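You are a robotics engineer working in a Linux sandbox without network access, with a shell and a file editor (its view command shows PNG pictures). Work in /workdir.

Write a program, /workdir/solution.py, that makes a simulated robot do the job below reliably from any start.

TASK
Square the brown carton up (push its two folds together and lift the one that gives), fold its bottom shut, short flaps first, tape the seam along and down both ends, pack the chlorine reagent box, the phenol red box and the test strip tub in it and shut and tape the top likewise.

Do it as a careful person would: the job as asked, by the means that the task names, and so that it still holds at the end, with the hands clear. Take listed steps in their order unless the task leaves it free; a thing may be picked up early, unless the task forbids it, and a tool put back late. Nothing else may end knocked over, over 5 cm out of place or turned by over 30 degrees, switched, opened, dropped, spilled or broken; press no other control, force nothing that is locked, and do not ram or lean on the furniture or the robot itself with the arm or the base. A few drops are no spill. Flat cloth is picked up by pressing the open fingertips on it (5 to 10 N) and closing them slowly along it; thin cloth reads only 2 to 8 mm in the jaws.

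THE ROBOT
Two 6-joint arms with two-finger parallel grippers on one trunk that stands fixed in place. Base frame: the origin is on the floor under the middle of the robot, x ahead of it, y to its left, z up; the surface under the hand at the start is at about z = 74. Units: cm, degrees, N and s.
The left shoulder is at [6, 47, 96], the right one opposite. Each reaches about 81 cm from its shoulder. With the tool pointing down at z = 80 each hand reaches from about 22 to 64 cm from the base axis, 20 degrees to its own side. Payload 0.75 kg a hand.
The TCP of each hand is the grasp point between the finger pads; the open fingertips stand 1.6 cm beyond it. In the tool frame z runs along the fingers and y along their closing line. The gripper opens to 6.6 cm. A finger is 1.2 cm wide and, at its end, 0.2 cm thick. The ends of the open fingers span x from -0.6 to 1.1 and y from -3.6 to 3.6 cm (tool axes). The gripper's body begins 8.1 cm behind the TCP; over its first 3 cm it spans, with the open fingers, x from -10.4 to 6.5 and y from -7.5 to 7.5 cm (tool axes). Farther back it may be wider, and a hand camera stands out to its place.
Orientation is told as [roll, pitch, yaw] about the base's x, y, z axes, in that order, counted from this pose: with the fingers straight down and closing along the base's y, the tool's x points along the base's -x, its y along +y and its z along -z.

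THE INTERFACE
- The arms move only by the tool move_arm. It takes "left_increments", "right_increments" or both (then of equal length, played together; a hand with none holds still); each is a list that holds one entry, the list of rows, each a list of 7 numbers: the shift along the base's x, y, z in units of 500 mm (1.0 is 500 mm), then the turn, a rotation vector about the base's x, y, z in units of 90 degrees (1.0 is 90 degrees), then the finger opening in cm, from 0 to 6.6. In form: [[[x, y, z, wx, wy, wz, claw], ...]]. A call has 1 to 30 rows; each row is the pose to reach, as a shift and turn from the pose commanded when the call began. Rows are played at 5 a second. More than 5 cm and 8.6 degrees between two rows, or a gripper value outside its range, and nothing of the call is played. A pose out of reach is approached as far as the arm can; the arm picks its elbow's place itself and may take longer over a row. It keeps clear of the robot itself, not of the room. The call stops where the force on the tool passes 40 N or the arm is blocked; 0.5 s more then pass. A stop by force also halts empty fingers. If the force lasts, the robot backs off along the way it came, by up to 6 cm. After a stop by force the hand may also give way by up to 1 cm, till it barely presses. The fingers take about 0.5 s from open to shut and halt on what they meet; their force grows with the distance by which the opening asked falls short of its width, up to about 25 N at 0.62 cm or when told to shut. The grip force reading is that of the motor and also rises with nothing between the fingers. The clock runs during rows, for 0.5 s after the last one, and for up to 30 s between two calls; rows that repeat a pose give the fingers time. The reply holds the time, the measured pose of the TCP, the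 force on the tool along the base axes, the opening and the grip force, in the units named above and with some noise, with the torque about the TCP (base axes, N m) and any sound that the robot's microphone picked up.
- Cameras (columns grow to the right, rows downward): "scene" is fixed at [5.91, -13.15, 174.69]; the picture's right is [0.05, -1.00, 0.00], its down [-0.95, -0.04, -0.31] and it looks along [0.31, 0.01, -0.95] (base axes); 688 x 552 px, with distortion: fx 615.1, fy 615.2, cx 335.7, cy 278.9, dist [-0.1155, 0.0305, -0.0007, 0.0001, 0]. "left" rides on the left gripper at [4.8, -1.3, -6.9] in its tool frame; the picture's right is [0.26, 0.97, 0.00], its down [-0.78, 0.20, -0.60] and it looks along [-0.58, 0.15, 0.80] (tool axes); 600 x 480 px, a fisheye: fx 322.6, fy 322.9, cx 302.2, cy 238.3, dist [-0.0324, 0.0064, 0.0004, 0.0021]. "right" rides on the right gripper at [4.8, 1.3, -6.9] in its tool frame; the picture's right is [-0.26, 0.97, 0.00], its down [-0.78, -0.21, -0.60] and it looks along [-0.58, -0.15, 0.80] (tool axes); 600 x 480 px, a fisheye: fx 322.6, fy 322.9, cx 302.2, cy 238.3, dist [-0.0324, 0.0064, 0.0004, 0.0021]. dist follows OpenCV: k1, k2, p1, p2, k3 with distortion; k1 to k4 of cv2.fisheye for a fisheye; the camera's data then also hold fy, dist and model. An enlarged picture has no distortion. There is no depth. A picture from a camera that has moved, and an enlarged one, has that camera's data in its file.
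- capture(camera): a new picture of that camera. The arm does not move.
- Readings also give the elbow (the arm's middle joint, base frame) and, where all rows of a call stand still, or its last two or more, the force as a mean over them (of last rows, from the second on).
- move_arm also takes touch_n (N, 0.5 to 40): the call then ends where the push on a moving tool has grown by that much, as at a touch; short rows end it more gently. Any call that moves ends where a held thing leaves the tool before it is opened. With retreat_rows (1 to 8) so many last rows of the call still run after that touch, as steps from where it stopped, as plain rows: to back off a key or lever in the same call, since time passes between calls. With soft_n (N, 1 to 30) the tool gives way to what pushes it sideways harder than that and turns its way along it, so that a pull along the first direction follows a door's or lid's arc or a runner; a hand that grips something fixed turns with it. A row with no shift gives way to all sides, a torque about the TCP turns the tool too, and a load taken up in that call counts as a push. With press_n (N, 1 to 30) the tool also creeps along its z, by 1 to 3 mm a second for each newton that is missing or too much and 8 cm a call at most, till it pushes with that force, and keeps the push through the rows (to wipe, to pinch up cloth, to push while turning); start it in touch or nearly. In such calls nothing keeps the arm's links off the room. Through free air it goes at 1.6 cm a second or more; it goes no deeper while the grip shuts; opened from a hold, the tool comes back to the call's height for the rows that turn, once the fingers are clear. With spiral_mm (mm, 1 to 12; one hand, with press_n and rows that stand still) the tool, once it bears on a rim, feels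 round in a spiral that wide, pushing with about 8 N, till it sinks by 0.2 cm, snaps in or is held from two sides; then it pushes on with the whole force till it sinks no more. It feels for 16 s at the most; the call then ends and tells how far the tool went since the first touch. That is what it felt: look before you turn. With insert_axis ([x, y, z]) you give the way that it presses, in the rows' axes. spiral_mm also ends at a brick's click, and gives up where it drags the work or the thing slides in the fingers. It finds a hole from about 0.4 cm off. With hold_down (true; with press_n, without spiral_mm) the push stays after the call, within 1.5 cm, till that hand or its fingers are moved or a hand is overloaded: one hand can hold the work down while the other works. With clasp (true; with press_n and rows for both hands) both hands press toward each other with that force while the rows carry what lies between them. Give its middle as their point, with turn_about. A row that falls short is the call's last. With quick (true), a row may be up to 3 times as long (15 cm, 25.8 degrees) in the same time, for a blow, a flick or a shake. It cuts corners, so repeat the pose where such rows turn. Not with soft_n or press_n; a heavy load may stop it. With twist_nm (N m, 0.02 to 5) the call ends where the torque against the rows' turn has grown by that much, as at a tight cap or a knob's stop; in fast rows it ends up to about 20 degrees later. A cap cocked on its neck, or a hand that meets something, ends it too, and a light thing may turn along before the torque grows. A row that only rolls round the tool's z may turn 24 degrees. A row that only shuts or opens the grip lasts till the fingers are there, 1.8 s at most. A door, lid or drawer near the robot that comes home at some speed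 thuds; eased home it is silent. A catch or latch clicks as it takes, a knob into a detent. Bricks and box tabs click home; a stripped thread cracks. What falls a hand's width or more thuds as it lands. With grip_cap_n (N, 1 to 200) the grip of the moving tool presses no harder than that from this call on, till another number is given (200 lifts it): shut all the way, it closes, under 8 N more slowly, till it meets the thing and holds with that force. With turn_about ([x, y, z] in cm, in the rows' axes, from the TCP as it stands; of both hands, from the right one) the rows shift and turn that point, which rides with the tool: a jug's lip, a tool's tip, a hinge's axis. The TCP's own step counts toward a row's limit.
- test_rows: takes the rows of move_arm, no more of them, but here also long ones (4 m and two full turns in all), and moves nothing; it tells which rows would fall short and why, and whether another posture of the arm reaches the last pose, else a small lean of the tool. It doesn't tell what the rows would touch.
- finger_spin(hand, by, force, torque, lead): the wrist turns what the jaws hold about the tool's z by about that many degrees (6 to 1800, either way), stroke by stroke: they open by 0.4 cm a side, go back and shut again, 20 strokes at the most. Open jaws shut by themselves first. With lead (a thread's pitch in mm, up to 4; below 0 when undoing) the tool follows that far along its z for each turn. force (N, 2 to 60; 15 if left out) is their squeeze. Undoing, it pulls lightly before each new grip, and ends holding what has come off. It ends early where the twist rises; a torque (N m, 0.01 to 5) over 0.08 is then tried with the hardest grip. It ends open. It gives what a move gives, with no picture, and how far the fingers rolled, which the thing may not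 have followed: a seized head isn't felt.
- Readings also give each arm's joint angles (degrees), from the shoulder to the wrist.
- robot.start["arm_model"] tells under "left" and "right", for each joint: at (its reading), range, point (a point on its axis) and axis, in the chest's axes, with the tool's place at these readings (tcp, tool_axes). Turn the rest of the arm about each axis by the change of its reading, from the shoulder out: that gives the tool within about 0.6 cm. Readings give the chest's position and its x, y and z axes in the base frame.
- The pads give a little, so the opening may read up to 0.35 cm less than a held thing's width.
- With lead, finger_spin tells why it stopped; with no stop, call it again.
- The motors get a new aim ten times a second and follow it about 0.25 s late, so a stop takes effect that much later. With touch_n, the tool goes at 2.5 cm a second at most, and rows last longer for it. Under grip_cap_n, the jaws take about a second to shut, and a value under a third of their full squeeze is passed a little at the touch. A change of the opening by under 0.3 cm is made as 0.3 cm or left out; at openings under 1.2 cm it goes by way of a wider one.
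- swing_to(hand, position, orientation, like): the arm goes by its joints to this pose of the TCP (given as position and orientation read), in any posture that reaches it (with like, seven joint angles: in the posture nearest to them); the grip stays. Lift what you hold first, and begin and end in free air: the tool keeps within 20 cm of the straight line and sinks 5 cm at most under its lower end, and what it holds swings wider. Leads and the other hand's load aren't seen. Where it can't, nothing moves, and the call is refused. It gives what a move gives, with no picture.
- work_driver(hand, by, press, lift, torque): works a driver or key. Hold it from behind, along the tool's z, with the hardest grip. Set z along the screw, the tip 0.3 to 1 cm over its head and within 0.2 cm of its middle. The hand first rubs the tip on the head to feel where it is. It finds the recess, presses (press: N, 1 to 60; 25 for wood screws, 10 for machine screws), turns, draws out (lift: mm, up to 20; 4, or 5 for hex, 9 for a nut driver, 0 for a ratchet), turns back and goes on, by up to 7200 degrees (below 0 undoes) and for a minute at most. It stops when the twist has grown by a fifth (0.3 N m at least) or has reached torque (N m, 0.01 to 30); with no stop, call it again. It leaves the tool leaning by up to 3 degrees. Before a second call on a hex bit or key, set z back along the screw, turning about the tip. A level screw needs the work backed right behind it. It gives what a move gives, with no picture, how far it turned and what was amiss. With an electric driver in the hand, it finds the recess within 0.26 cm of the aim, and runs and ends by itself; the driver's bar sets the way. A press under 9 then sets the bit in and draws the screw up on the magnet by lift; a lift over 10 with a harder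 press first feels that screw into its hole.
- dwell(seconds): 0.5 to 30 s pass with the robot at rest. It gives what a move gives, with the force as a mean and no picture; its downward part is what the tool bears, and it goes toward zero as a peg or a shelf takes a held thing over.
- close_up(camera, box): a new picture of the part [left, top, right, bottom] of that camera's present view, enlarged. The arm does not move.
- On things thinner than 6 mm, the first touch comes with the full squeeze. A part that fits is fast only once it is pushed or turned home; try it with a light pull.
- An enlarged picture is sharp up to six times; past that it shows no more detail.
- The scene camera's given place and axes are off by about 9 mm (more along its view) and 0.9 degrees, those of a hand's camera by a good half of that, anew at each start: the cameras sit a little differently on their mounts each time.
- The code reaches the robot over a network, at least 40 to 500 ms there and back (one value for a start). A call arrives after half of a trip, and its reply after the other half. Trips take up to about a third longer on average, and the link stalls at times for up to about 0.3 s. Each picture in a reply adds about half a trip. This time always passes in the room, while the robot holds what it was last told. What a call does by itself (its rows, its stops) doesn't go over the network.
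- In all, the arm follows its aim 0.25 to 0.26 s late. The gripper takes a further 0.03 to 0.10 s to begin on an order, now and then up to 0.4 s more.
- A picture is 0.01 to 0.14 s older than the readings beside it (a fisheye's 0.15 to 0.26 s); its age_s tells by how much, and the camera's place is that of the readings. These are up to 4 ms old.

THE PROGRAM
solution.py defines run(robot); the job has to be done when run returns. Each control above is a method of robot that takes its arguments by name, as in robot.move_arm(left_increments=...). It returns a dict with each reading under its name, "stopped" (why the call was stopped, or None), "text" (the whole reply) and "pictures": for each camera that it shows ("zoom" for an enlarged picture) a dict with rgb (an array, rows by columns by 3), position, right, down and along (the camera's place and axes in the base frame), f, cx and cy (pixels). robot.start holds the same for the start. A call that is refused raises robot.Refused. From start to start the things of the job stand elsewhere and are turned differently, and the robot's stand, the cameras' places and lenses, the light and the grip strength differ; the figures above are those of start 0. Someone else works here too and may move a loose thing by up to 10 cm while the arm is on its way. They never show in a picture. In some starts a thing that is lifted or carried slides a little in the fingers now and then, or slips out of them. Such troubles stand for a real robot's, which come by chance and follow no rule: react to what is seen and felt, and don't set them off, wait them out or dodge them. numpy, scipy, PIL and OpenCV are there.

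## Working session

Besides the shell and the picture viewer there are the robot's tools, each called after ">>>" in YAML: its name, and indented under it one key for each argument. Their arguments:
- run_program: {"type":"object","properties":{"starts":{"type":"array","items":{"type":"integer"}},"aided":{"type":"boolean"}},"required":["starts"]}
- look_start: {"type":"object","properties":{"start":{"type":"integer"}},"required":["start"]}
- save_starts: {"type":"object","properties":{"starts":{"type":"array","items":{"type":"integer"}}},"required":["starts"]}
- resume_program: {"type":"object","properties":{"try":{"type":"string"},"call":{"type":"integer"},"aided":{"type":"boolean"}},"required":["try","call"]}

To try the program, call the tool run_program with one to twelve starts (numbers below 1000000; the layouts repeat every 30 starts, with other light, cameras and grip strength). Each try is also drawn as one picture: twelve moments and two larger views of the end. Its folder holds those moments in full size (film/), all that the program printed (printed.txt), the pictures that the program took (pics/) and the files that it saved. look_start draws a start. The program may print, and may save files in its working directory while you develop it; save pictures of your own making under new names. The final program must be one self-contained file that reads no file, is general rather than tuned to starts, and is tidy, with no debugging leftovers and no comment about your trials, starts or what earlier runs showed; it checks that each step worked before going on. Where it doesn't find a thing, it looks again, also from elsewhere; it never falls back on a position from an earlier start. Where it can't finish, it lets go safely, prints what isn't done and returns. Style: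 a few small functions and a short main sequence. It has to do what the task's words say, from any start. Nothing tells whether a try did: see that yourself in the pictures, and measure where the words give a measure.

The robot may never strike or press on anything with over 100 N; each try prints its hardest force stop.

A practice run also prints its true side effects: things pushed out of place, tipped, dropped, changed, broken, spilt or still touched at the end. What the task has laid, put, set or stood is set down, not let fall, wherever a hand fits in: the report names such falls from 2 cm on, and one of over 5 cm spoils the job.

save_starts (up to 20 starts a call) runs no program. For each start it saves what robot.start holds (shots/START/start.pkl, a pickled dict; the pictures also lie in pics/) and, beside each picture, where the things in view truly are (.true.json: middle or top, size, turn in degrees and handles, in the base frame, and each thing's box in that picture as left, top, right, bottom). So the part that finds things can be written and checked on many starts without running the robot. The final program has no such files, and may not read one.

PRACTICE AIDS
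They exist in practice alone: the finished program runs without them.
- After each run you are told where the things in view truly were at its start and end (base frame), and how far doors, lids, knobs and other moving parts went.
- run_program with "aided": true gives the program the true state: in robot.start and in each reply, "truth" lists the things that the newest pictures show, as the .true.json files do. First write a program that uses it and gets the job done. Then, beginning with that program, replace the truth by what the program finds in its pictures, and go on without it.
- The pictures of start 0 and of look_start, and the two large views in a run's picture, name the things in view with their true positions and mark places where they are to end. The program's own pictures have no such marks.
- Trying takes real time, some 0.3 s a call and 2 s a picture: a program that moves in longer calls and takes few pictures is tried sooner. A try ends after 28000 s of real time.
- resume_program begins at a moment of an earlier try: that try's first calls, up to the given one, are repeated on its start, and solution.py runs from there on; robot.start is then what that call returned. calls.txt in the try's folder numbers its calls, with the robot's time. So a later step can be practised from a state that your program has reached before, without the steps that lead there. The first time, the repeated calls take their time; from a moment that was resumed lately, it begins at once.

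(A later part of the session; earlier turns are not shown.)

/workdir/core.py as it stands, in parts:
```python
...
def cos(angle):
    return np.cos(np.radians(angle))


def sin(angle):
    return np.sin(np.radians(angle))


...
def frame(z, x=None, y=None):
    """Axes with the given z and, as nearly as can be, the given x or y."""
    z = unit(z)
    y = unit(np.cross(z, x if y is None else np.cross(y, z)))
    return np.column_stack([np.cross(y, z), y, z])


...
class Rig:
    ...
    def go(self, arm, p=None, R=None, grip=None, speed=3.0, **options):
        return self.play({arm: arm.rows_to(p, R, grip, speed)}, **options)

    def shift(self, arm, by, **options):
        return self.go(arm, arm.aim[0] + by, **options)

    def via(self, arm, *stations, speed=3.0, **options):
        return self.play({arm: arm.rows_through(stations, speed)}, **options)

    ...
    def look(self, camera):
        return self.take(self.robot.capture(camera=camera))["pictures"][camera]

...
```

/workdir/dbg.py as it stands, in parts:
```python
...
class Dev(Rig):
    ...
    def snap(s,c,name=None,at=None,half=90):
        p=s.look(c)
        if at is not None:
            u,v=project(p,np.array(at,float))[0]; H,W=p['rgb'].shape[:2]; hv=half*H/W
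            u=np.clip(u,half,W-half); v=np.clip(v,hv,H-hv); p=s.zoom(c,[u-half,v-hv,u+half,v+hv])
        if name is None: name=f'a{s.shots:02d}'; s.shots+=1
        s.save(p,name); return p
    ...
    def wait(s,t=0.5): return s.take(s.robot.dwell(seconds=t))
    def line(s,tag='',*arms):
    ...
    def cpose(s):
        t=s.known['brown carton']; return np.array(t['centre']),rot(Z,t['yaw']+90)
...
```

```bash
cd /workdir; ls; cat core.py; cat x.py; cat dbg.py; cat mk.py
```

```text
core.py
dbg.py
dev.py
e20.py
e21.py
e22.py
e23.py
kin.py
lib.py
mk.py
mk.sh
mont.py
old
pics
runs
shots
solution.py
start0
tab.py
v
x.py
"""Square a carton up, shut and tape its bottom, pack three things, shut and tape its top.

Lengths are in cm and angles in degrees; poses are (position, rotation matrix) in the base frame.
"""
import cv2
import numpy as np
from scipy import ndimage, optimize
from scipy.spatial.transform import Rotation

X, Y, Z = np.eye(3)
DOWN = np.diag([-1.0, 1.0, -1.0])
TABLE = 74.0
OPEN = 6.6


class Trouble(Exception):
    """A step did not work."""


# ---------------------------------------------------------------- geometry

def vec(*parts):
    return np.array(parts, float)


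def unit(v):
    return np.asarray(v, float) / np.linalg.norm(v)


def cos(angle):
    return np.cos(np.radians(angle))


def sin(angle):
    return np.sin(np.radians(angle))


def wrap(angle, period=360):
    return (angle + period / 2) % period - period / 2


def heading(v):
    return np.degrees(np.arctan2(v[1], v[0]))


def rot(axis, angle):
    return Rotation.from_rotvec(unit(axis) * angle, degrees=True).as_matrix()


def rotvec(R):
    return Rotation.from_matrix(R).as_rotvec(degrees=True)


def frame(z, x=None, y=None):
    """Axes with the given z and, as nearly as can be, the given x or y."""
    z = unit(z)
    y = unit(np.cross(z, x if y is None else np.cross(y, z)))
    return np.column_stack([np.cross(y, z), y, z])


def between(a, b, share):
    """The pose that lies this share of the way from a to b."""
    turn = Rotation.from_rotvec(rotvec(b[1] @ a[1].T) * share, degrees=True).as_matrix()
    return a[0] + (b[0] - a[0]) * share, turn @ a[1]


# ---------------------------------------------------------------- arms

UPPER, FORE, HAND, CRANK = 30.58, 30.0, 19.97, 11.24
JOINT_RANGE = np.array([[-175, 175], [-104, 70], [2, 178], [-175, 175], [-105, 126], [-175, 175]])
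TOOL = np.array([[0.0, 0, 1], [0, 1, 0], [-1, 0, 0]])


class Arm:
    """One arm: its kinematics, its readings, and the lag of its soft joints."""

    def __init__(self, name, reply):
        self.name = name
        self.side = 1 if name == "left" else -1
        self.shoulder = vec(6, 47 * self.side, 96)
        self.grip = OPEN
        self.read(reply)
        self.lagging = vec(0, -0.7, -0.1, 0, 0, 0)
        self.rebase()
        self.command = self.pose_at(self.joints - self.lag(self.joints))

    def read(self, reply):
        self.p = vec(*reply[self.name + "_position"])
        self.R = Rotation.from_euler("xyz", reply[self.name + "_orientation"], degrees=True).as_matrix() @ DOWN
        self.q = np.delete(reply[self.name + "_joint angles"], 2)
        self.force = vec(*reply.get(self.name + "_mean force", reply[self.name + "_force"]))
        self.width = reply[self.name + "_grip_width"]

    def rebase(self):
        """Take the measured pose as the one wanted."""
        self.aim = (self.p, self.R)
        self.joints = self.solve(self.aim, self.q)
        self.turning_point = self.joints.copy()
        self.trim = np.zeros(6)

    def pose_at(self, q):
        R = rot(Z, -self.side * q[0]) @ rot(Y, q[1])
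        wrist = self.shoulder + R @ vec(sin(CRANK), 0, cos(CRANK)) * UPPER
        R = R @ rot(Y, q[2] - 90)
        wrist = wrist + R[:, 0] * FORE
        R = R @ rot(X, -self.side * q[3]) @ rot(Y, q[4]) @ rot(X, -self.side * q[5]) @ TOOL
        return wrist + R[:, 2] * HAND, R

    def solve(self, pose, near):
        """The joints for a pose, in the posture nearest to the given one."""
        p, R = pose
        d = p - R[:, 2] * HAND - self.shoulder
        reach, span = np.hypot(d[0], d[1]), np.linalg.norm(d)
        bend = np.arccos(np.clip((UPPER ** 2 + span ** 2 - FORE ** 2) / (2 * UPPER * span), -1, 1))
        upper = heading((reach, d[2])) + np.degrees(bend)
        fore = heading((reach - UPPER * cos(upper), d[2] - UPPER * sin(upper)))
        wrist = (rot(Z, heading(d)) @ rot(Y, -fore)).T @ R @ TOOL.T
        a, b, c = Rotation.from_matrix(wrist).as_euler("XYX", degrees=True)
        s = -self.side
        ways = [vec(s * heading(d), 90 - CRANK - upper, CRANK + upper - fore, wrap(s * a + k), e, wrap(s * c + k))
                for k, e in ((0, b), (180, -b))]
        return min(ways, key=lambda q: np.abs(wrap(q - near)).sum())

    def reaches(self, pose, margin=3):
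        q = self.solve(pose, vec(0, 0, 90, 0, 90, 0))
        inside = np.all(q > JOINT_RANGE[:, 0] + margin) and np.all(q < JOINT_RANGE[:, 1] - margin)
        return inside and np.linalg.norm(self.pose_at(q)[0] - pose[0]) < 0.05

    def lag(self, q):
        """How far the joints rest from their command, through gravity and friction."""
        elbow = cos(q[1] + q[2] - 90)
        shoulder = elbow + 1.58 * sin(q[1] + CRANK)
        sag = vec(0, 0.53 * shoulder, 0.38 * elbow, 0, 0, 0)
        friction = vec(0.12, 0.39 * shoulder + 0.09, 0.36 * elbow + 0.1, 0.14, 0.14, 0.14)
        return sag + friction * self.lagging

    def lead(self, pose):
        """The command that brings the tool to this pose, coming from the last one."""
        q = self.solve(pose, self.joints)
        step = wrap(q - self.turning_point)
        moved = np.abs(step) > 0.06
        self.lagging = np.where(moved, -np.sign(step), self.lagging)
        self.turning_point = np.where(moved, q, self.turning_point)
        self.trim = self.trim * np.exp(-np.abs(wrap(q - self.joints)) / 15)
        self.aim, self.joints = pose, q
        return self.pose_at(q - self.lag(q) + self.trim)

    def correct(self):
        """Make the next command take up what the joints still lack."""
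        lack = wrap(self.joints - self.solve((self.p, self.R), self.joints))
        off = np.abs(lack) > 0.08
        same_way = np.sign(lack) == -self.lagging
        self.trim = np.clip(self.trim + np.where(off, np.where(same_way, lack, 0.4 * lack), 0), -2, 2)
        self.lagging = np.where(off, -np.sign(lack), self.lagging)

    def rows_to(self, p=None, R=None, grip=None, speed=3.0, start=None):
        """Evenly spaced (position, axes, grip) rows to a pose; what is left out stays."""
        p0, R0, grip0 = start or (*self.aim, self.grip)
        goal = (p0 if p is None else np.asarray(p, float), R0 if R is None else R)
        turn = np.linalg.norm(rotvec(goal[1] @ R0.T))
        n = int(np.ceil(max(0.5, np.linalg.norm(goal[0] - p0) / speed, turn / min(6, 4 * speed))))
        return [(*between((p0, R0), goal, (i + 1) / n), grip0 if grip is None else grip) for i in range(n)]

    def rows_through(self, stations, speed=3.0):
        rows = []
        for station in stations:
            rows += self.rows_to(*station, speed=speed, start=rows[-1] if rows else None)
        return rows

    @property
    def error(self):
        return self.p - self.aim[0]


class Rig:
    """The robot: both arms and the cameras."""

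    def __init__(self, robot):
        self.robot = robot
        self.left, self.right = self.arms = Arm("left", robot.start), Arm("right", robot.start)

    def take(self, reply):
        if "left_position" in reply:
            for arm in self.arms:
                arm.read(reply)
        return reply

    def play(self, tracks, hold=0, **options):
        """Play rows of one or both arms together. False if the arms were stopped."""
        n = max(len(rows) for rows in tracks.values())
        tracks = {arm: [rows[min(len(rows) - 1, i)] for i in range(n + hold)] for arm, rows in tracks.items()}
        for first in range(0, n + hold, 30):
            call = {}
            for arm, rows in tracks.items():
                p0, R0 = arm.command
                steps = []
                for p, R, arm.grip in rows[first:first + 30]:
                    arm.command = arm.lead((p, R))
                    steps.append([*(arm.command[0] - p0) / 50, *rotvec(arm.command[1] @ R0.T) / 90, arm.grip])
                call[arm.name + "_increments"] = [np.array(steps).tolist()]
            if self.take(self.robot.move_arm(**call, **options))["stopped"]:
                for arm in tracks:
                    arm.rebase()
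                    arm.command = arm.aim
                return False
        return True

    def go(self, arm, p=None, R=None, grip=None, speed=3.0, **options):
        return self.play({arm: arm.rows_to(p, R, grip, speed)}, **options)

    def shift(self, arm, by, **options):
        return self.go(arm, arm.aim[0] + by, **options)

    def via(self, arm, *stations, speed=3.0, **options):
        return self.play({arm: arm.rows_through(stations, speed)}, **options)

    def settle(self, *arms, within=0.12):
        """In free air, bring the measured poses to the wanted ones."""
        for _ in range(3):
            off = [arm for arm in arms if np.linalg.norm(arm.error) > within]
            if not off:
                return
            for arm in off:
                arm.correct()
            self.play({arm: arm.rows_to() for arm in off}, hold=1)

    def look(self, camera):
        return self.take(self.robot.capture(camera=camera))["pictures"][camera]

    def zoom(self, camera, box):
        return self.take(self.robot.close_up(camera=camera, box=[int(b) for b in box]))["pictures"]["zoom"]


# ---------------------------------------------------------------- cameras

def project(cam, points):
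    """Pixels of base-frame points."""
    x, y, z = ((np.atleast_2d(points) - cam["position"]) @ np.array([cam["right"], cam["down"], cam["along"]]).T).T
    k = cam.get("dist")
    if cam.get("model") == "fisheye":
        r = np.hypot(x, y) + 1e-9
        t = np.arctan2(r, z)
        t = t * (1 + k[0] * t ** 2 + k[1] * t ** 4 + k[2] * t ** 6 + k[3] * t ** 8)
        u, v = x / r * t, y / r * t
    else:
        u, v = x / z, y / z
        if cam.get("model"):
            r2 = np.minimum(u * u + v * v, 1.5)
            g = 1 + k[0] * r2 + k[1] * r2 ** 2 + k[4] * r2 ** 3
            u, v = (u * g + 2 * k[2] * u * v + k[3] * (r2 + 2 * u * u),
                    v * g + k[2] * (r2 + 2 * v * v) + 2 * k[3] * u * v)
    return np.column_stack([cam["f"] * u + cam["cx"], cam.get("fy", cam["f"]) * v + cam["cy"]])
def press(b,a,d,step=0.35,n=10,lag=0.35):
    """advance till the tool lags by this much more"""
    e0=-a.error@d
    for k in range(n):
        b.shift(a,d*step,hold=1,speed=1)
        if -a.error@d-e0>lag: return True
    return False
def carry(b,a,name,to,yaw=None):
    t=b.known[name]; y=wrap(t['yaw'],180) if 'box' in name else 0; P=np.array(t['centre']); P[2]=76.3
    b.via(a,(P+Z*12,rot(Z,y)@DOWN,OPEN),(P+Z*4,)); b.go(a,P,speed=1.5,hold=1); b.line('at',a)
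    b.go(a,grip=0,hold=4,grip_cap_n=10); b.line('shut',a)
    T=vec(*to,76.3)
    b.via(a,(P+Z*9,),(T+Z*9,rot(Z,y if yaw is None else yaw)@DOWN),(T+Z*2,)); b.go(a,T,speed=1,hold=1)
    b.go(a,grip=OPEN,hold=2,grip_cap_n=200); b.shift(a,Z*12)
def drag(b,Ct,yt,at=(0,-12,0)):
    R=b.right; C,Rz=b.cpose(); P=C+Rz@at
    b.go(R,[P[0],P[1],82],Rz@DOWN,OPEN); b.go(R,[P[0],P[1],76.8],hold=1); press(b,R,-Z); b.line('press',R)
    for k in range(3):
        C,Rz=b.cpose(); dR=rot(Z,yt+90)@Rz.T; p,Q=R.aim
        b.go(R,p+(np.r_[Ct,74.2]+dR@(R.p-C)-R.p)*[1,1,0],dR@Q,speed=1.2,hold=1); b.line('drag',R)
    b.go(R,R.p*[1,1,0]+Z*R.aim[0][2],R.R); b.shift(R,Z*6)

# ---- dev helpers
import pickle, copy, base64
from PIL import Image
np.set_printoptions(precision=2,suppress=True,linewidth=170)
class Dev(Rig):
    def __init__(s,robot):
        s.last=robot.start
        if 'left_position' not in s.last: s.last=robot.dwell(seconds=0.5); robot.start=s.last
        Rig.__init__(s,robot); s.truth=s.last.get('truth') or []; s.mem={}; s.log={}; s.base=0; s.shots=0
        if 'STATE' in globals():
            l,r,s.mem,s.base=pickle.loads(base64.b64decode(STATE))
            s.left.__dict__.update(l); s.right.__dict__.update(r); Rig.take(s,s.last)
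        s.known={t['name']:t for t in s.truth}
    @property
    def n(s): return s.base+s.robot._n-1
    def note(s):
        s.log[s.n]=pickle.dumps((s.left.__dict__,s.right.__dict__,s.mem,s.n))
    def dump(s): pickle.dump(s.log,open('state.pkl','wb'))
    def take(s,r):
        Rig.take(s,r)
        if 'left_position' in r: s.last=r
        if 'truth' in r: s.truth=r['truth']; s.known.update({t['name']:t for t in s.truth})
        if r.get('stopped'): print(f'[{s.n}] STOP',r['stopped'][:150])
        elif 'short' in r.get('text','') : print(f'[{s.n}] TEXT',[l[:300] for l in r['text'].split('\n') if 'short' in l])
        s.note(); return r
    def play(s,*a,**k):
        ok=Rig.play(s,*a,**k); s.note(); return ok
    def snap(s,c,name=None,at=None,half=90):
        p=s.look(c)
        if at is not None:
            u,v=project(p,np.array(at,float))[0]; H,W=p['rgb'].shape[:2]; hv=half*H/W
            u=np.clip(u,half,W-half); v=np.clip(v,hv,H-hv); p=s.zoom(c,[u-half,v-hv,u+half,v+hv])
        if name is None: name=f'a{s.shots:02d}'; s.shots+=1
        s.save(p,name); return p
    def save(s,p,name):
        Image.fromarray(p['rgb']).save(name+'.png')
        pickle.dump(dict(pic=p,last={k:v for k,v in s.last.items() if k!='pictures'},truth=s.truth,n=s.n),open(name+'.pkl','wb'))
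    def thing(s,n):
        for t in s.truth:
            if t['name']==n: return t
    def wait(s,t=0.5): return s.take(s.robot.dwell(seconds=t))
    def line(s,tag='',*arms):
        o=f'[{s.n}] {tag}'
        for a in arms: o+=f" {a.name[0].upper()}{a.p.round(1)} e{a.error.round(2)} F{a.force.round(0)}"+(f" w{a.width}" if a.grip<6.6 else '')
        t=s.thing('brown carton')
        if t: o+=f" C{t['centre']} y{t['yaw']:.0f} t{t['tilt']}"
        fl={}
        for t in s.truth:
            n=t['name'].split()
            if n[0]=='brown' and 'now' in t:
                k=''.join(w[0] for w in n[2:]); fl['W' if k[1]=='w' else k[:2]]=180-t['now'] if k=='bw' else t['now']
        o+=' '+' '.join(f'{k}={v:.0f}' for k,v in sorted(fl.items()) if abs(v)>0.7)
        print(' '.join(o.split()).replace('[ ','[').replace('. ',' ').replace('.]',']'))
    def cpose(s):
        t=s.known['brown carton']; return np.array(t['centre']),rot(Z,t['yaw']+90)
    def test(s,a,p,R,tag=''):
        p0,R_=a.command
        r=s.robot.test_rows(**{a.name+'_increments':[[[*map(float,(np.array(p)-p0)/50),*map(float,rotvec(R@R_.T)/90),float(a.grip)]]]})
        print('test',tag,np.array(p).round(1),r['text'][:200])
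def run(robot):
    b=Dev(robot)
    try: main(b,b.left,b.right)
    finally: b.dump()
#!/usr/bin/env python3
import sys,pickle,base64,glob
a=sys.argv[1:]; st=''
if a[0]=='-r':
    d=glob.glob(f'/workdir/runs/{a[1]}*')[0]; log=pickle.load(open(d+'/state.pkl','rb'))
    st='STATE=%r\n'%base64.b64encode(log[int(a[2])]); a=a[3:]
open('/workdir/solution.py','w').write(''.join(open('/workdir/'+f).read() for f in ['core.py']+a[:-1]+['dbg.py',a[-1]])+st)
```

```bash
cd /workdir; for f in e20.py e21.py e22.py e23.py; do echo "#### $f"; cat $f; done; tail -40 runs/027_start12/printed.txt; tail -5 runs/027_start12/calls.txt
```

```text
#### e20.py
def main(b,L,R):
    b.snap('scene','leaf',at=[69,-14,87],half=130); b.look('scene')
    carry(b,L,'chlorine reagent box',(42,31),0)
    drag(b,[43.5,-6],-93); b.look('scene')
    C,Rz=b.cpose(); w,u,_=Rz.T; C[2]=74
    RL=Rz@frame([sin(30),0,-cos(30)],y=[1,0,1]); RR=Rz@frame([0,sin(42),-cos(42)],x=-X)
    tipL=RL@[0.2,0,1.6]; tipR=RR@[0.2,-3.4,1.6]
    b.go(R,C+Rz@[0,-28,8]-tipR,RR); b.go(R,C+Rz@[0,-28,0.9]-tipR,hold=1); b.line('',R); press(b,R,-Z,0.25,lag=.25); b.line('table',R)
    b.go(R,R.aim[0]*[1,1,0]+Z*(R.p[2]-0.1))
    b.go(L,C+Rz@[-14,2,12]-tipL,RL,0); b.go(L,C+Rz@[-14,2,1.0]-tipL,hold=1); b.line('',L); press(b,L,-Z,0.25,lag=.25); b.line('table',L)
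    zt=L.p[2]
    b.go(L,L.aim[0]*[1,1,0]+Z*(zt+0.7),hold=1); b.line('up',L); b.settle(L); b.line('set',L); b.snap('left')
    for k in range(5):
        b.shift(L,w*0.5,hold=1); b.line('in',L)
    b.snap('left'); b.look('scene')
    b.shift(L,-Z*0.8,speed=.3,hold=1); b.line('pin',L); b.snap('left'); b.look('scene')
    b.shift(R,u*4,speed=0.7,hold=1); b.line('under',L,R)
    p0=R.aim[0]; b.mem['p0']=p0
    arc=lambda t:p0+u*15*(1-cos(t))+Z*15*sin(t)
    for t in [8,16,24,32]:
        b.go(R,arc(t),speed=1,hold=1); b.line(f't{t}',R)
#### e21.py
def main(b,L,R):
    b.look('scene')
    C,Rz=b.cpose(); w,u,_=Rz.T; C[2]=74
    RL=Rz@frame([sin(42),0,-cos(42)],y=[1,0,1]); tipL=RL@[0.2,-3.4,1.6]
    b.go(L,C+Rz@[-14,3,12]-tipL,RL,OPEN); b.go(L,C+Rz@[-13.8,3,1.0]-tipL,hold=1); b.line('',L); press(b,L,-Z,0.25,lag=.25); b.line('table',L)
    zt=L.p[2]
    b.go(L,L.aim[0]*[1,1,0]+Z*(zt+0.7),hold=1); b.line('up',L); b.settle(L); b.line('set',L); b.snap('left')
    for k in range(4):
        b.shift(L,w*0.5,hold=1); b.line('in',L)
    b.snap('left'); b.look('scene')
    b.shift(L,-Z*0.8,speed=.3,hold=1); b.line('pin',L); b.snap('left'); b.look('scene')
    b.shift(R,u*4,speed=0.7,hold=1); b.line('under',L,R)
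    p0=R.aim[0]; b.mem['p0']=p0
    arc=lambda t:p0+u*15*(1-cos(t))+Z*15*sin(t)
    for t in [8,16,24,28]:
        b.go(R,arc(t),speed=1,hold=1); b.line(f't{t}',R)
    b.snap('left')
    b.via(L,(L.aim[0]-w*1.2+Z*1.2,),(L.aim[0]-w*3+Z*14,)); b.look('scene'); b.line('released')
    C,_=b.cpose(); C[2]=74
    RL=Rz@frame([0,-sin(45),-cos(45)],x=-X); tipL=RL@[0.2,0,1.6]
    b.go(L,C+Rz@[0,13,13]-tipL,RL,0); b.go(L,C+Rz@[0,13,1]-tipL,hold=1); press(b,L,-Z,0.25,lag=.25); b.line('table',L)
    b.go(L,L.aim[0]*[1,1,0]+Z*(L.p[2]-0.2)-u*2.2,speed=1,hold=1); b.look('scene'); b.line('stop',L)
    for t in [35,45,60,75,90]:
        b.go(R,arc(t),speed=1,hold=1); b.line(f't{t}',R)
    b.snap('scene'); b.snap('right')
#### e22.py
def main(b,L,R):
    b.look('scene')
    C,Rz=b.cpose(); w,u,_=Rz.T; C[2]=74
    b.shift(L,-Z*0.2)
    b.shift(R,-w*8.5+Z*0.1,hold=1); b.line('side',R)
    b.shift(R,u*3.6,speed=0.7,hold=1); b.line('under',L,R)
    p0=R.aim[0]; b.mem['p0']=p0
    arc=lambda t:p0+u*15*(1-cos(t))+Z*15*sin(t)
    for t in [8,16,24]:
        b.go(R,arc(t),speed=1,hold=1); b.line(f't{t}',R)
    b.snap('left')
    b.via(L,(L.aim[0]-w*0.6+Z*1.2,),(L.aim[0]-w*1.5+Z*14,)); b.look('scene'); b.line('released')
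    C,_=b.cpose(); C[2]=74
    RL=Rz@frame([0,-sin(45),-cos(45)],x=-X); tipL=RL@[0.2,0,1.6]
    b.go(L,C+Rz@[-5,13,13]-tipL,RL,0); b.go(L,C+Rz@[-4,13,1]-tipL,hold=1); press(b,L,-Z,0.25,lag=.25); b.line('table',L)
    b.go(L,L.aim[0]*[1,1,0]+Z*(L.p[2]-0.1)-u*2.2,speed=1,hold=1); b.look('scene'); b.line('stop',L)
    for t in [35,45,60,75,90]:
        b.go(R,arc(t),speed=1,hold=1); b.line(f't{t}',R)
    b.snap('scene'); b.snap('right')
#### e23.py
def main(b,L,R):
    b.look('scene')
    C,Rz=b.cpose(); w,u,_=Rz.T; C[2]=74
    b.go(R,b.mem['p0']-u*1.5+Z*.3,speed=1.5); b.shift(R,-u*3+Z*.5); b.line('down')
    b.via(L,(L.aim[0]-w*0.6+Z*1.2,),(L.aim[0]-w*1.5+Z*14,)); b.look('scene'); b.line('released')
    C,Rz=b.cpose(); w,u,_=Rz.T; C[2]=74
    RL=Rz@frame([0,-sin(45),-cos(45)],x=-X); tipL=RL@[0.2,0,1.6]
    RR=Rz@frame([0,sin(38),-cos(38)],x=-X); tipR=RR@[0.2,0,1.6]
    b.shift(R,Z*4); b.go(R,C+Rz@[0,-28,4]-tipR,RR,0); b.go(R,C+Rz@[0,-27.5,0.5]-tipR,hold=1); b.line('',R)
    b.go(L,C+Rz@[0,13,13]-tipL,RL,0); b.go(L,C+Rz@[0,12.5,1]-tipL,hold=1); press(b,L,-Z,0.25,lag=.25); b.line('table',L)
    b.go(L,L.aim[0]*[1,1,0]+Z*(L.p[2]-0.05)-u*1.7,speed=1,hold=1); b.look('scene'); b.line('stop',L)
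    arc=lambda t,r=14:C+Rz@[0,-11-r*cos(t)+0.0,r*sin(t)+0.35]-tipR
    for k in range(3): b.shift(R,u*0.7,speed=1,hold=1); b.line('in',L,R)
    b.mem['C']=C,Rz
    for t in [8,16,30,45,60,75,90,97]:
        b.go(R,arc(t,14.3),speed=1,hold=1); b.line(f't{t}',L,R)
    b.snap('scene'); b.snap('right')
    b.shift(R,-u*6,speed=1,hold=3); b.line('free'); b.wait(5); b.line('free')
[57] down C[45.2, -5.8, 74.2] y-95 t0 W=8
[59] released C[45.1, -5.7, 74.2] y-96 t0 W=8
[62] R[43.2 -34.1 77.7] e[0.89 -0.02 1.91] F[-14 -2 36] w0.0 C[45.1, -5.7, 74.2] y-96 t0 W=8
[71] table L[46.7 7.9 74.8] e[0.02 0.07 0.41] F[-10 7 8] w0.0 C[45.1, -5.7, 74.2] y-96 t0 W=8
[73] stop L[46.9 6.7 74.8] e[0.34 0.56 0.09] F[-7 8 6] w0.0 C[45.1, -5.7, 74.2] y-96 t0 W=8
[74] in L[46.9 6.7 74.8] e[0.33 0.53 0.1 ] F[-7 7 7] w0.0 R[43.1 -32.8 77.3] e[0.68 0.51 1.55] F[-7 2 26] w0.0 C[45.2, -5.3, 74.2] y-96 t0 W=7
[75] in L[47.2 7.1 74.9] e[0.7 0.92 0.12] F[-6 8 6] w0.0 R[43 -32.4 77.1] e[0.57 0.23 1.35] F[-6 -0 23] w0.0 C[45.2, -4.9, 74.2] y-96 t0 W=6
[76] in L[47.6 7.4 74.9] e[1.04 1.22 0.13] F[-5 7 5] w0.0 R[43 -32.1 76.4] e[0.42 -0.13 0.66] F[-0 -1 9] w0.0 C[45.2, -4.6, 74.2] y-96 t0 W=4
[77] t8 L[47.3 7 74.9] e[0.76 0.88 0.14] F[-5 7 5] w0.0 R[42.6 -32.2 77.8] e[-0.02 -0.52 0.15] F[5 -1 -6] w0.0 C[45.0, -4.9, 74.2] y-96 t0 W=8
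[78] t16 L[47.2 7 74.9] e[0.7 0.81 0.13] F[-4 6 6] w0.0 R[42.7 -32 79.7] e[0.09 -0.69 0.15] F[6 -2 -6] w0.0 C[45.0, -5.0, 74.3] y-96 t1 W=13
[79] t30 L[47.3 7 74.9] e[0.74 0.82 0.13] F[-4 7 5] w0.0 R[43 -31 82.8] e[0.24 -1.09 0.07] F[2 -5 -6] w0.0 C[45.1, -5.0, 74.7] y-96 t3 W=21
[80] t45 L[47.5 7.1 74.9] e[0.91 0.99 0.14] F[-3 6 5] w0.0 R[43.3 -28.7 85.8] e[0.3 -1.04 0.12] F[0 -4 -5] w0.0 C[45.1, -4.8, 74.4] y-96 t1 W=38
[81] t60 L[47.5 7.1 74.9] e[0.93 0.98 0.14] F[-2 7 6] w0.0 R[43.7 -25.6 88.3] e[0.4 -0.86 0.3 ] F[1 -4 -5] w0.0 C[45.2, -4.9, 74.2] y-96 t0 W=56
[82] t75 L[47.5 7.1 74.9] e[0.93 0.98 0.13] F[-3 7 6] w0.0 R[44.3 -22.2 90.1] e[0.62 -0.9 0.72] F[-6 -7 8] w0.0 C[45.3, -4.9, 74.2] y-95 t0 W=71
[83] t90 L[47.5 7.1 74.9] e[0.94 0.98 0.13] F[-4 6 6] w0.0 R[44.7 -18.1 91 ] e[0.61 -0.46 1.12] F[-5 -5 10] w0.0 C[45.3, -5.0, 74.3] y-95 t0 W=87
[84] t97 L[47.5 7.1 74.9] e[0.94 0.98 0.13] F[-4 7 7] w0.0 R[44.8 -16.1 91.1] e[0.61 -0.18 1.26] F[-4 -4 9] w0.0 C[45.3, -5.0, 74.3] y-95 t1 W=95
[87] free C[45.1, -5.0, 74.2] y-96 t0 W=70
[88] free C[45.1, -4.9, 74.2] y-96 t0 W=70
84 113.3 s move_arm
85 113.6 s capture
86 114.2 s capture
87 117.0 s move_arm
88 122.7 s dwell
```

View /workdir/start0/pics/000_scene.png

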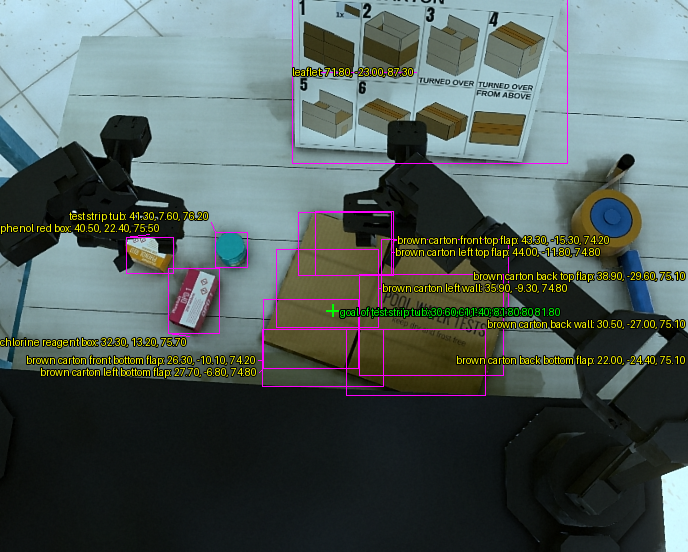

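```bash
cd /workdir; ls runs/027_start12 runs/027_start12/film; cat mont.py; cat dev.py; python3 -c "
import json
for t in json.load(open('shots/12/pics/000_scene.true.json')) if False else []: print(t)
"; ls shots/12 shots/12/pics
```

```text
runs/027_start12:
a00.pkl
a00.png
a01.pkl
a01.png
calls.txt
film
film.png
pics
printed.txt
solution.py
state.pkl

runs/027_start12/film:
00_60s.png
01_66s.png
02_71s.png
03_76s.png
04_85s.png
05_91s.png
06_97s.png
07_103s.png
08_110s.png
09_114s.png
10_123s.png
11_123s.png
import sys
from PIL import Image,ImageDraw
def mont(files,out,cols=2,w=688):
    ims=[Image.open(f).convert('RGB') for f in files]
    h=int(w*0.8)
    W=Image.new('RGB',(cols*w,((len(ims)+cols-1)//cols)*h))
    for i,im in enumerate(ims):
        im=im.resize((w,int(im.height*w/im.width)),Image.LANCZOS); ImageDraw.Draw(im).text((4,2),files[i].split('/')[-1][:-4],fill=(255,0,0),font_size=16)
        W.paste(im,((i%cols)*w,(i//cols)*h))
    W.save(out,quality=90)
if __name__=='__main__':
    mont(sys.argv[3:],'/workdir/v/m.jpg',int(sys.argv[1]),int(sys.argv[2]))
exec(open('/workdir/kin.py').read()); exec(open('/workdir/lib.py').read())
import glob
from PIL import ImageDraw
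def shot(s): return pickle.load(open(f'/workdir/shots/{s}/start.pkl','rb'))
def pk(run,name): return pickle.load(open(glob.glob(f'/workdir/runs/{run}*/{name}.pkl')[0],'rb'))
def draw(c,lines,scale=1,col=(255,0,0),im=None):
    if im is None:
        im=Image.fromarray(c['rgb']); im=im.resize((im.width*scale,im.height*scale),Image.LANCZOS)
    d=ImageDraw.Draw(im)
    for a,b_ in lines:
        P=np.linspace(a,b_,20); ok=(P-c['position'])@c['along']>0.5
        uv=(project(c,P[ok])+0.5)*scale-0.5
        if len(uv)>1: d.line([tuple(x) for x in uv],fill=col)
    return im
def rectify(c,O,ex,ey,xr,yr,s=30):
    xs=np.arange(xr[0],xr[1],1/s); ys=np.arange(yr[1],yr[0],-1/s)
    P=np.array(O)+xs[None,:,None]*np.array(ex)+ys[:,None,None]*np.array(ey)
    uv=project(c,P.reshape(-1,3)).reshape(len(ys),len(xs),2).astype('f4')
    im=Image.fromarray(cv2.remap(c['rgb'],uv[...,0],uv[...,1],cv2.INTER_CUBIC)); d=ImageDraw.Draw(im)
    for x in range(int(xr[0]),int(xr[1])+1):
        for y in range(int(yr[0]),int(yr[1])+1):
            a,b_=(x-xr[0])*s,(yr[1]-y)*s; k=2 if x%5==0 and y%5==0 else 0.6
            d.ellipse([a-k,b_-k,a+k,b_+k],fill=(255,0,0))
            if k==2: d.text((a+3,b_),f'{x},{y}',fill=(255,0,0))
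    return im
def truths(s):
    return json.load(open(glob.glob(f'/workdir/shots/{s}/pics/*scene*.true.json')[0]))
def tr(s,name):
    return [t for t in truths(s)['things'] if t['name']==name][0]
def grid(ims,cols,out='/workdir/v/m.jpg'):
    w=max(i.width for i in ims); h=max(i.height for i in ims)
    W=Image.new('RGB',(w*cols,h*((len(ims)+cols-1)//cols)))
    for i,im in enumerate(ims): W.paste(im,(i%cols*w,i//cols*h))
    W.save(out,quality=88)
shots/12:
pics
start.pkl

shots/12/pics:
000_left.json
000_left.png
000_left.true.json
000_right.json
000_right.png
000_right.true.json
000_scene.json
000_scene.png
000_scene.true.json
```

```bash
cd /workdir; python3 -c "
import json
d=json.load(open('shots/12/pics/000_scene.true.json'))
for k,v in d.items():
    if k!='things': print(k,str(v)[:600])
for t in d['things']: print(t)
"; ./mont.py 2 688 runs/027_start12/a00.png runs/027_start12/film/09_114s.png 2>/dev/null || python3 mont.py 2 688 runs/027_start12/a00.png runs/027_start12/film/09_114s.png
```

```text
time_s 0.0
{'name': 'brown carton', 'centre': [36.0, -4.1, 74.2], 'size': [22.0, 10.1, 0.4], 'yaw': -78.0, 'tilt': 0, 'foot_top_z': [74.0, 74.3]}
{'name': 'chlorine reagent box', 'centre': [42.6, 20.5, 75.7], 'size': [9.5, 4.8, 3.4], 'yaw': -34.0, 'tilt': 0, 'foot_top_z': [74.0, 77.4], 'box': [191, 321, 228, 378]}
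{'name': 'brown carton inside', 'top': [31.6, -5.0, 81.8], 'size': [20.8, 13.8], 'yaw': -78.0}
{'name': 'phenol red box', 'centre': [31.6, 26.9, 75.5], 'size': [7.5, 4.4, 3.0], 'yaw': 141.0, 'tilt': 0, 'foot_top_z': [74.0, 77.0], 'box': [185, 398, 225, 447]}
{'name': 'test strip tub', 'centre': [55.7, 16.3, 76.2], 'size': [5.0, 5.0, 4.5], 'yaw': -112.0, 'tilt': 0, 'foot_top_z': [74.0, 78.5], 'box': [181, 258, 213, 290]}
{'name': 'brown carton left bottom flap', 'centre': [26.9, -2.5, 74.8], 'handles': [[24.5, -5.4, 74.9]], 'moves': 'turns', 'axis': [0.21, -0.98, 0.03], 'pivot': [30.7, -1.7, 74.8], 'now': 0.0, 'shut_open': [90.0, 0.0], 'box': [322, 322, 412, 406]}
{'name': 'brown carton left top flap', 'centre': [43.5, 1.1, 74.8], 'handles': [[46.4, 1.8, 74.8]], 'moves': 'turns', 'axis': [-0.21, 0.98, -0.03], 'pivot': [39.8, 0.3, 74.8], 'now': 0.0, 'shut_open': [90.0, 0.0], 'box': [260, 252, 347, 334]}
{'name': 'brown carton front bottom flap', 'centre': [27.3, -6.0, 74.2], 'handles': [[23.6, -3.1, 74.2]], 'moves': 'turns', 'axis': [-0.21, 0.98, 0.0], 'pivot': [31.0, -5.2, 74.2], 'now': 0.0, 'shut_open': [90.0, 0.0], 'box': [329, 327, 430, 408]}
{'name': 'brown carton left wall', 'centre': [35.2, -0.7, 74.8], 'moves': 'turns', 'axis': [-0.98, -0.21, 0.0], 'pivot': [36.8, -8.0, 74.9], 'now': 2.0, 'shut_open': [90.0, 0.0], 'box': [286, 281, 375, 375]}
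{'name': 'brown carton back bottom flap', 'centre': [30.5, -20.6, 75.1], 'handles': [[28.3, -24.7, 75.1]], 'moves': 'turns', 'axis': [0.21, -0.98, 0.0], 'pivot': [34.2, -19.8, 75.1], 'now': 0.0, 'shut_open': [90.0, 0.0], 'box': [395, 276, 481, 349]}
{'name': 'brown carton back wall', 'centre': [39.2, -18.7, 75.1], 'moves': 'turns', 'axis': [-0.98, -0.21, 0.0], 'pivot': [41.5, -29.5, 74.9], 'now': 178.0, 'shut_open': [90.0, 0.0], 'box': [346, 203, 437, 297]}
{'name': 'brown carton front top flap', 'centre': [44.7, -2.2, 74.2], 'handles': [[47.6, -1.6, 74.2]], 'moves': 'turns', 'axis': [0.21, -0.98, 0.0], 'pivot': [40.9, -3.0, 74.2], 'now': 0.0, 'shut_open': [90.0, 0.0], 'box': [259, 250, 347, 332]}
{'name': 'brown carton back top flap', 'centre': [47.9, -16.8, 75.1], 'handles': [[50.8, -16.2, 75.1]], 'moves': 'turns', 'axis': [-0.21, 0.98, 0.0], 'pivot': [44.1, -17.7, 75.1], 'now': 0.0, 'shut_open': [90.0, 0.0], 'box': [320, 178, 431, 277]}
```

View /workdir/v/m.jpg

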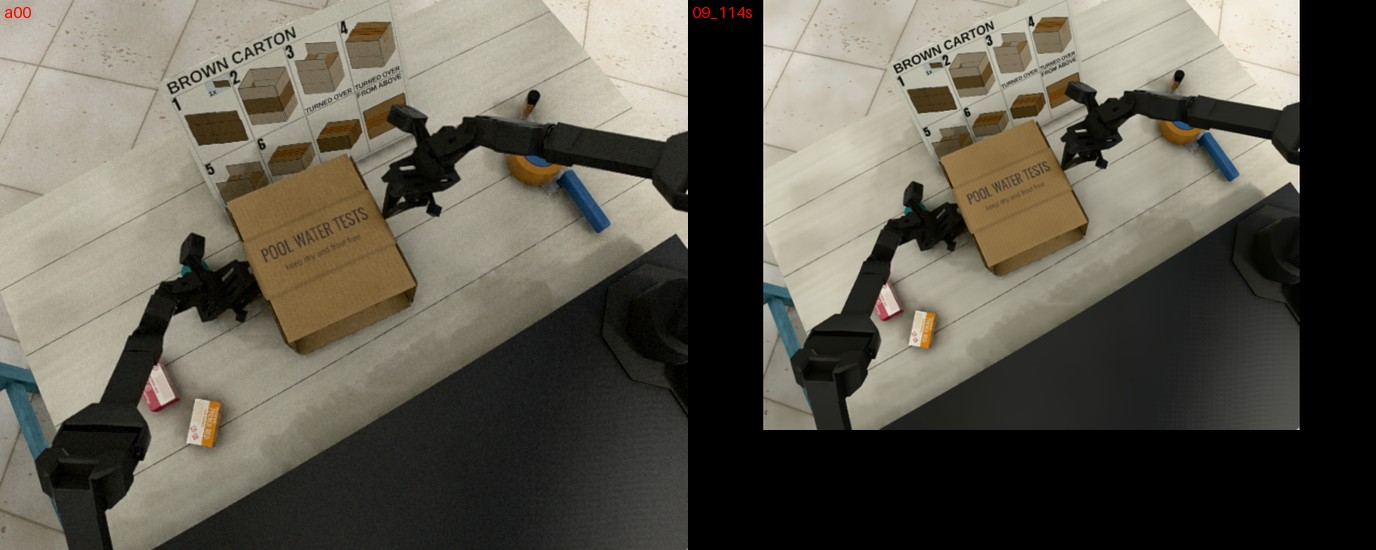

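```bash
cd /workdir; cat > e24.py <<'E'
def main(b,L,R):
    b.look('scene')
    C,Rz=b.cpose(); w,u,_=Rz.T; C[2]=74
    b.wait(3); b.line('held')
    for k in range(5):
        b.shift(R,-u*3,speed=1,hold=2); b.line('free',R)
    b.wait(10); b.line('free'); b.wait(30); b.line('free'); b.snap('scene')
E
./mk.py -r 027 84 x.py e24.py
```

```text
(no output)
```

>>> resume_program:
  try: "027_start12"
  call: 84
  aided: true

```text
start 12: the program ran to its end; ended at 168 s after 10 calls; force stops 0; side effects: test carton is still touched; picture: runs/028_start12/film.png
truly, at the start (base frame, cm): brown carton middle [36.0, -4.1, 74.2], turned -78.0 degrees; chlorine reagent box middle [42.6, 20.5, 75.7], turned -34.0 degrees; brown carton inside top [31.6, -5.0, 81.8], turned -78.0 degrees; phenol red box middle [31.6, 26.9, 75.5], turned 141.0 degrees; test strip tub middle [55.7, 16.3, 76.2], turned -112.0 degrees; brown carton left bottom flap middle [26.9, -2.5, 74.8], turned to 0.0 degrees (shut 90.0, open 0.0); brown carton left top flap middle [43.5, 1.1, 74.8], turned to 0.0 degrees (shut 90.0, open 0.0); brown carton front bottom flap middle [27.3, -6.0, 74.2], turned to 0.0 degrees (shut 90.0, open 0.0); brown carton left wall middle [35.2, -0.7, 74.8], turned to 2.0 degrees (shut 90.0, open 0.0); brown carton back bottom flap middle [30.5, -20.6, 75.1], turned to 0.0 degrees (shut 90.0, open 0.0); brown carton back wall middle [39.2, -18.7, 75.1], turned to 178.0 degrees (shut 90.0, open 0.0); brown carton front top flap middle [44.7, -2.2, 74.2], turned to 0.0 degrees (shut 90.0, open 0.0); brown carton back top flap middle [47.9, -16.8, 75.1], turned to 0.0 degrees (shut 90.0, open 0.0)
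truly, at the end (base frame, cm): brown carton middle [45.1, -5.0, 74.2], turned -96.0 degrees; chlorine reagent box middle [42.4, 31.6, 75.7], turned 0.0 degrees; brown carton inside top [40.6, -4.5, 81.8], turned -96.0 degrees; phenol red box middle [31.6, 26.9, 75.5], turned 141.0 degrees; test strip tub middle [55.7, 16.3, 76.2], turned -112.0 degrees; brown carton left wall middle [45.7, 0.7, 79.7], turned to 43.5 degrees (shut 90.0, open 0.0); brown carton left top flap middle [54.1, -0.2, 79.7], turned to 0.0 degrees (shut 90.0, open 0.0); brown carton left bottom flap middle [37.3, 1.6, 79.7], turned to 0.5 degrees (shut 90.0, open 0.0); brown carton right wall middle [43.2, -21.4, 79.4], turned to 43.5 degrees (shut 90.0, open 0.0); brown carton front top flap middle [53.9, -5.9, 74.2], turned to 0.1 degrees (shut 90.0, open 0.0); brown carton back wall middle [43.9, -15.7, 84.9], turned to 136.5 degrees (shut 90.0, open 0.0); brown carton front bottom flap middle [36.2, -4.0, 74.2], turned to 0.1 degrees (shut 90.0, open 0.0); brown carton right bottom flap middle [34.8, -20.4, 79.4], turned to 0.6 degrees (shut 90.0, open 0.0); brown carton back top flap middle [52.7, -16.7, 84.9], turned to 0.0 degrees (shut 90.0, open 0.0); brown carton back bottom flap middle [35.0, -14.8, 84.9], turned to -0.1 degrees (shut 90.0, open 0.0); blue tape gun middle [40.7, -52.0, 76.9], turned -1.0 degrees
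truly, parts that move: brown carton left bottom flap turns from 90 (shut) to 0 (open) degrees: 0 at the start, 0 to 1.7 on the way, 0.5 at the end; brown carton left top flap turns from 90 (shut) to 0 (open) degrees: 0 at the start, 0 to 0 on the way, 0 at the end; brown carton front bottom flap turns from 90 (shut) to 0 (open) degrees: 0 at the start, -0.2 to 0.1 on the way, 0.1 at the end; brown carton left wall turns from 90 (shut) to 0 (open) degrees: 2 at the start, 2 to 95.6 on the way, 43.5 at the end; brown carton back bottom flap turns from 90 (shut) to 0 (open) degrees: 0 at the start, -0.1 to 0 on the way, -0.1 at the end; brown carton back wall turns from 90 (shut) to 0 (open) degrees: 178 at the start, 84.4 to 178 on the way, 136.5 at the end; brown carton front top flap turns from 90 (shut) to 0 (open) degrees: 0 at the start, 0 to 0.1 on the way, 0.1 at the end; brown carton back top flap turns from 90 (shut) to 0 (open) degrees: 0 at the start, 0 to 0 on the way, 0 at the end
[86] held W=96
[87] free R[44.5 -19.3 90.9] e[0.56 -0.4 1.14] F[7 2 4] w0.0 W=83
[88] free R[43.8 -22.2 90.1] e[0.09 -0.34 0.34] F[8 3 -3] w0.0 W=70
[89] free R[43.4 -25 89.9] e[-0.05 -0.15 0.09] F[8 3 -4] w0.0 W=44
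[90] free R[43.1 -28 90 ] e[-0.07 -0.16 0.16] F[8 2 -4] w0.0 W=44
[91] free R[42.8 -30.9 90 ] e[-0.15 -0.05 0.19] F[8 2 -4] w0.0 W=44
[92] free W=44
[93] free W=44
```

```bash
cd /workdir; cat > e25.py <<'E'
def main(b,L,R):
    b.look('scene')
    C,Rz=b.cpose(); w,u,_=Rz.T; C[2]=74
    H=C-u*11+Z*0.35
    def pose(t,r,dip):
        Q=Rz@frame([0,cos(dip),-sin(dip)],x=-X)
        return H-u*r*cos(t)+Z*r*sin(t),Q
    p,Q=pose(44,15.3,42)
    b.go(R,p-Q[:,2]*4,Q,2.2); b.go(R,p-Q[:,2]*0.5,speed=1,hold=1); b.line('at',R); b.snap('right')
    for t in [50,60,70,80,88]:
        b.go(R,*pose(t,15.3,max(42,t/2+5)),speed=1,hold=1); b.line(f't{t}',L,R)
    b.go(R,*pose(88,14.8,50),speed=1,hold=1); b.line(f'down',L,R); b.snap('scene')
    b.via(L,(L.aim[0]+u*2+Z*3,),(L.aim[0]+u*12+Z*20,)); b.line('left off',R)
    for t in [100,115,130,145,160,170,176]:
        b.go(R,*pose(t,15.3,t/2+3),speed=1,hold=1); b.line(f't{t}',R)
    b.snap('scene')
    for t in [160,140,120,100,85]:
        b.go(R,*pose(t,16,t/2+3),speed=1,hold=1); b.line(f't{t}',R)
    b.shift(R,-R.R[:,2]*6); b.wait(3); b.line('free'); b.snap('scene')
E
./mk.py -r 028 91 x.py e25.py
```

```text
(no output)
```

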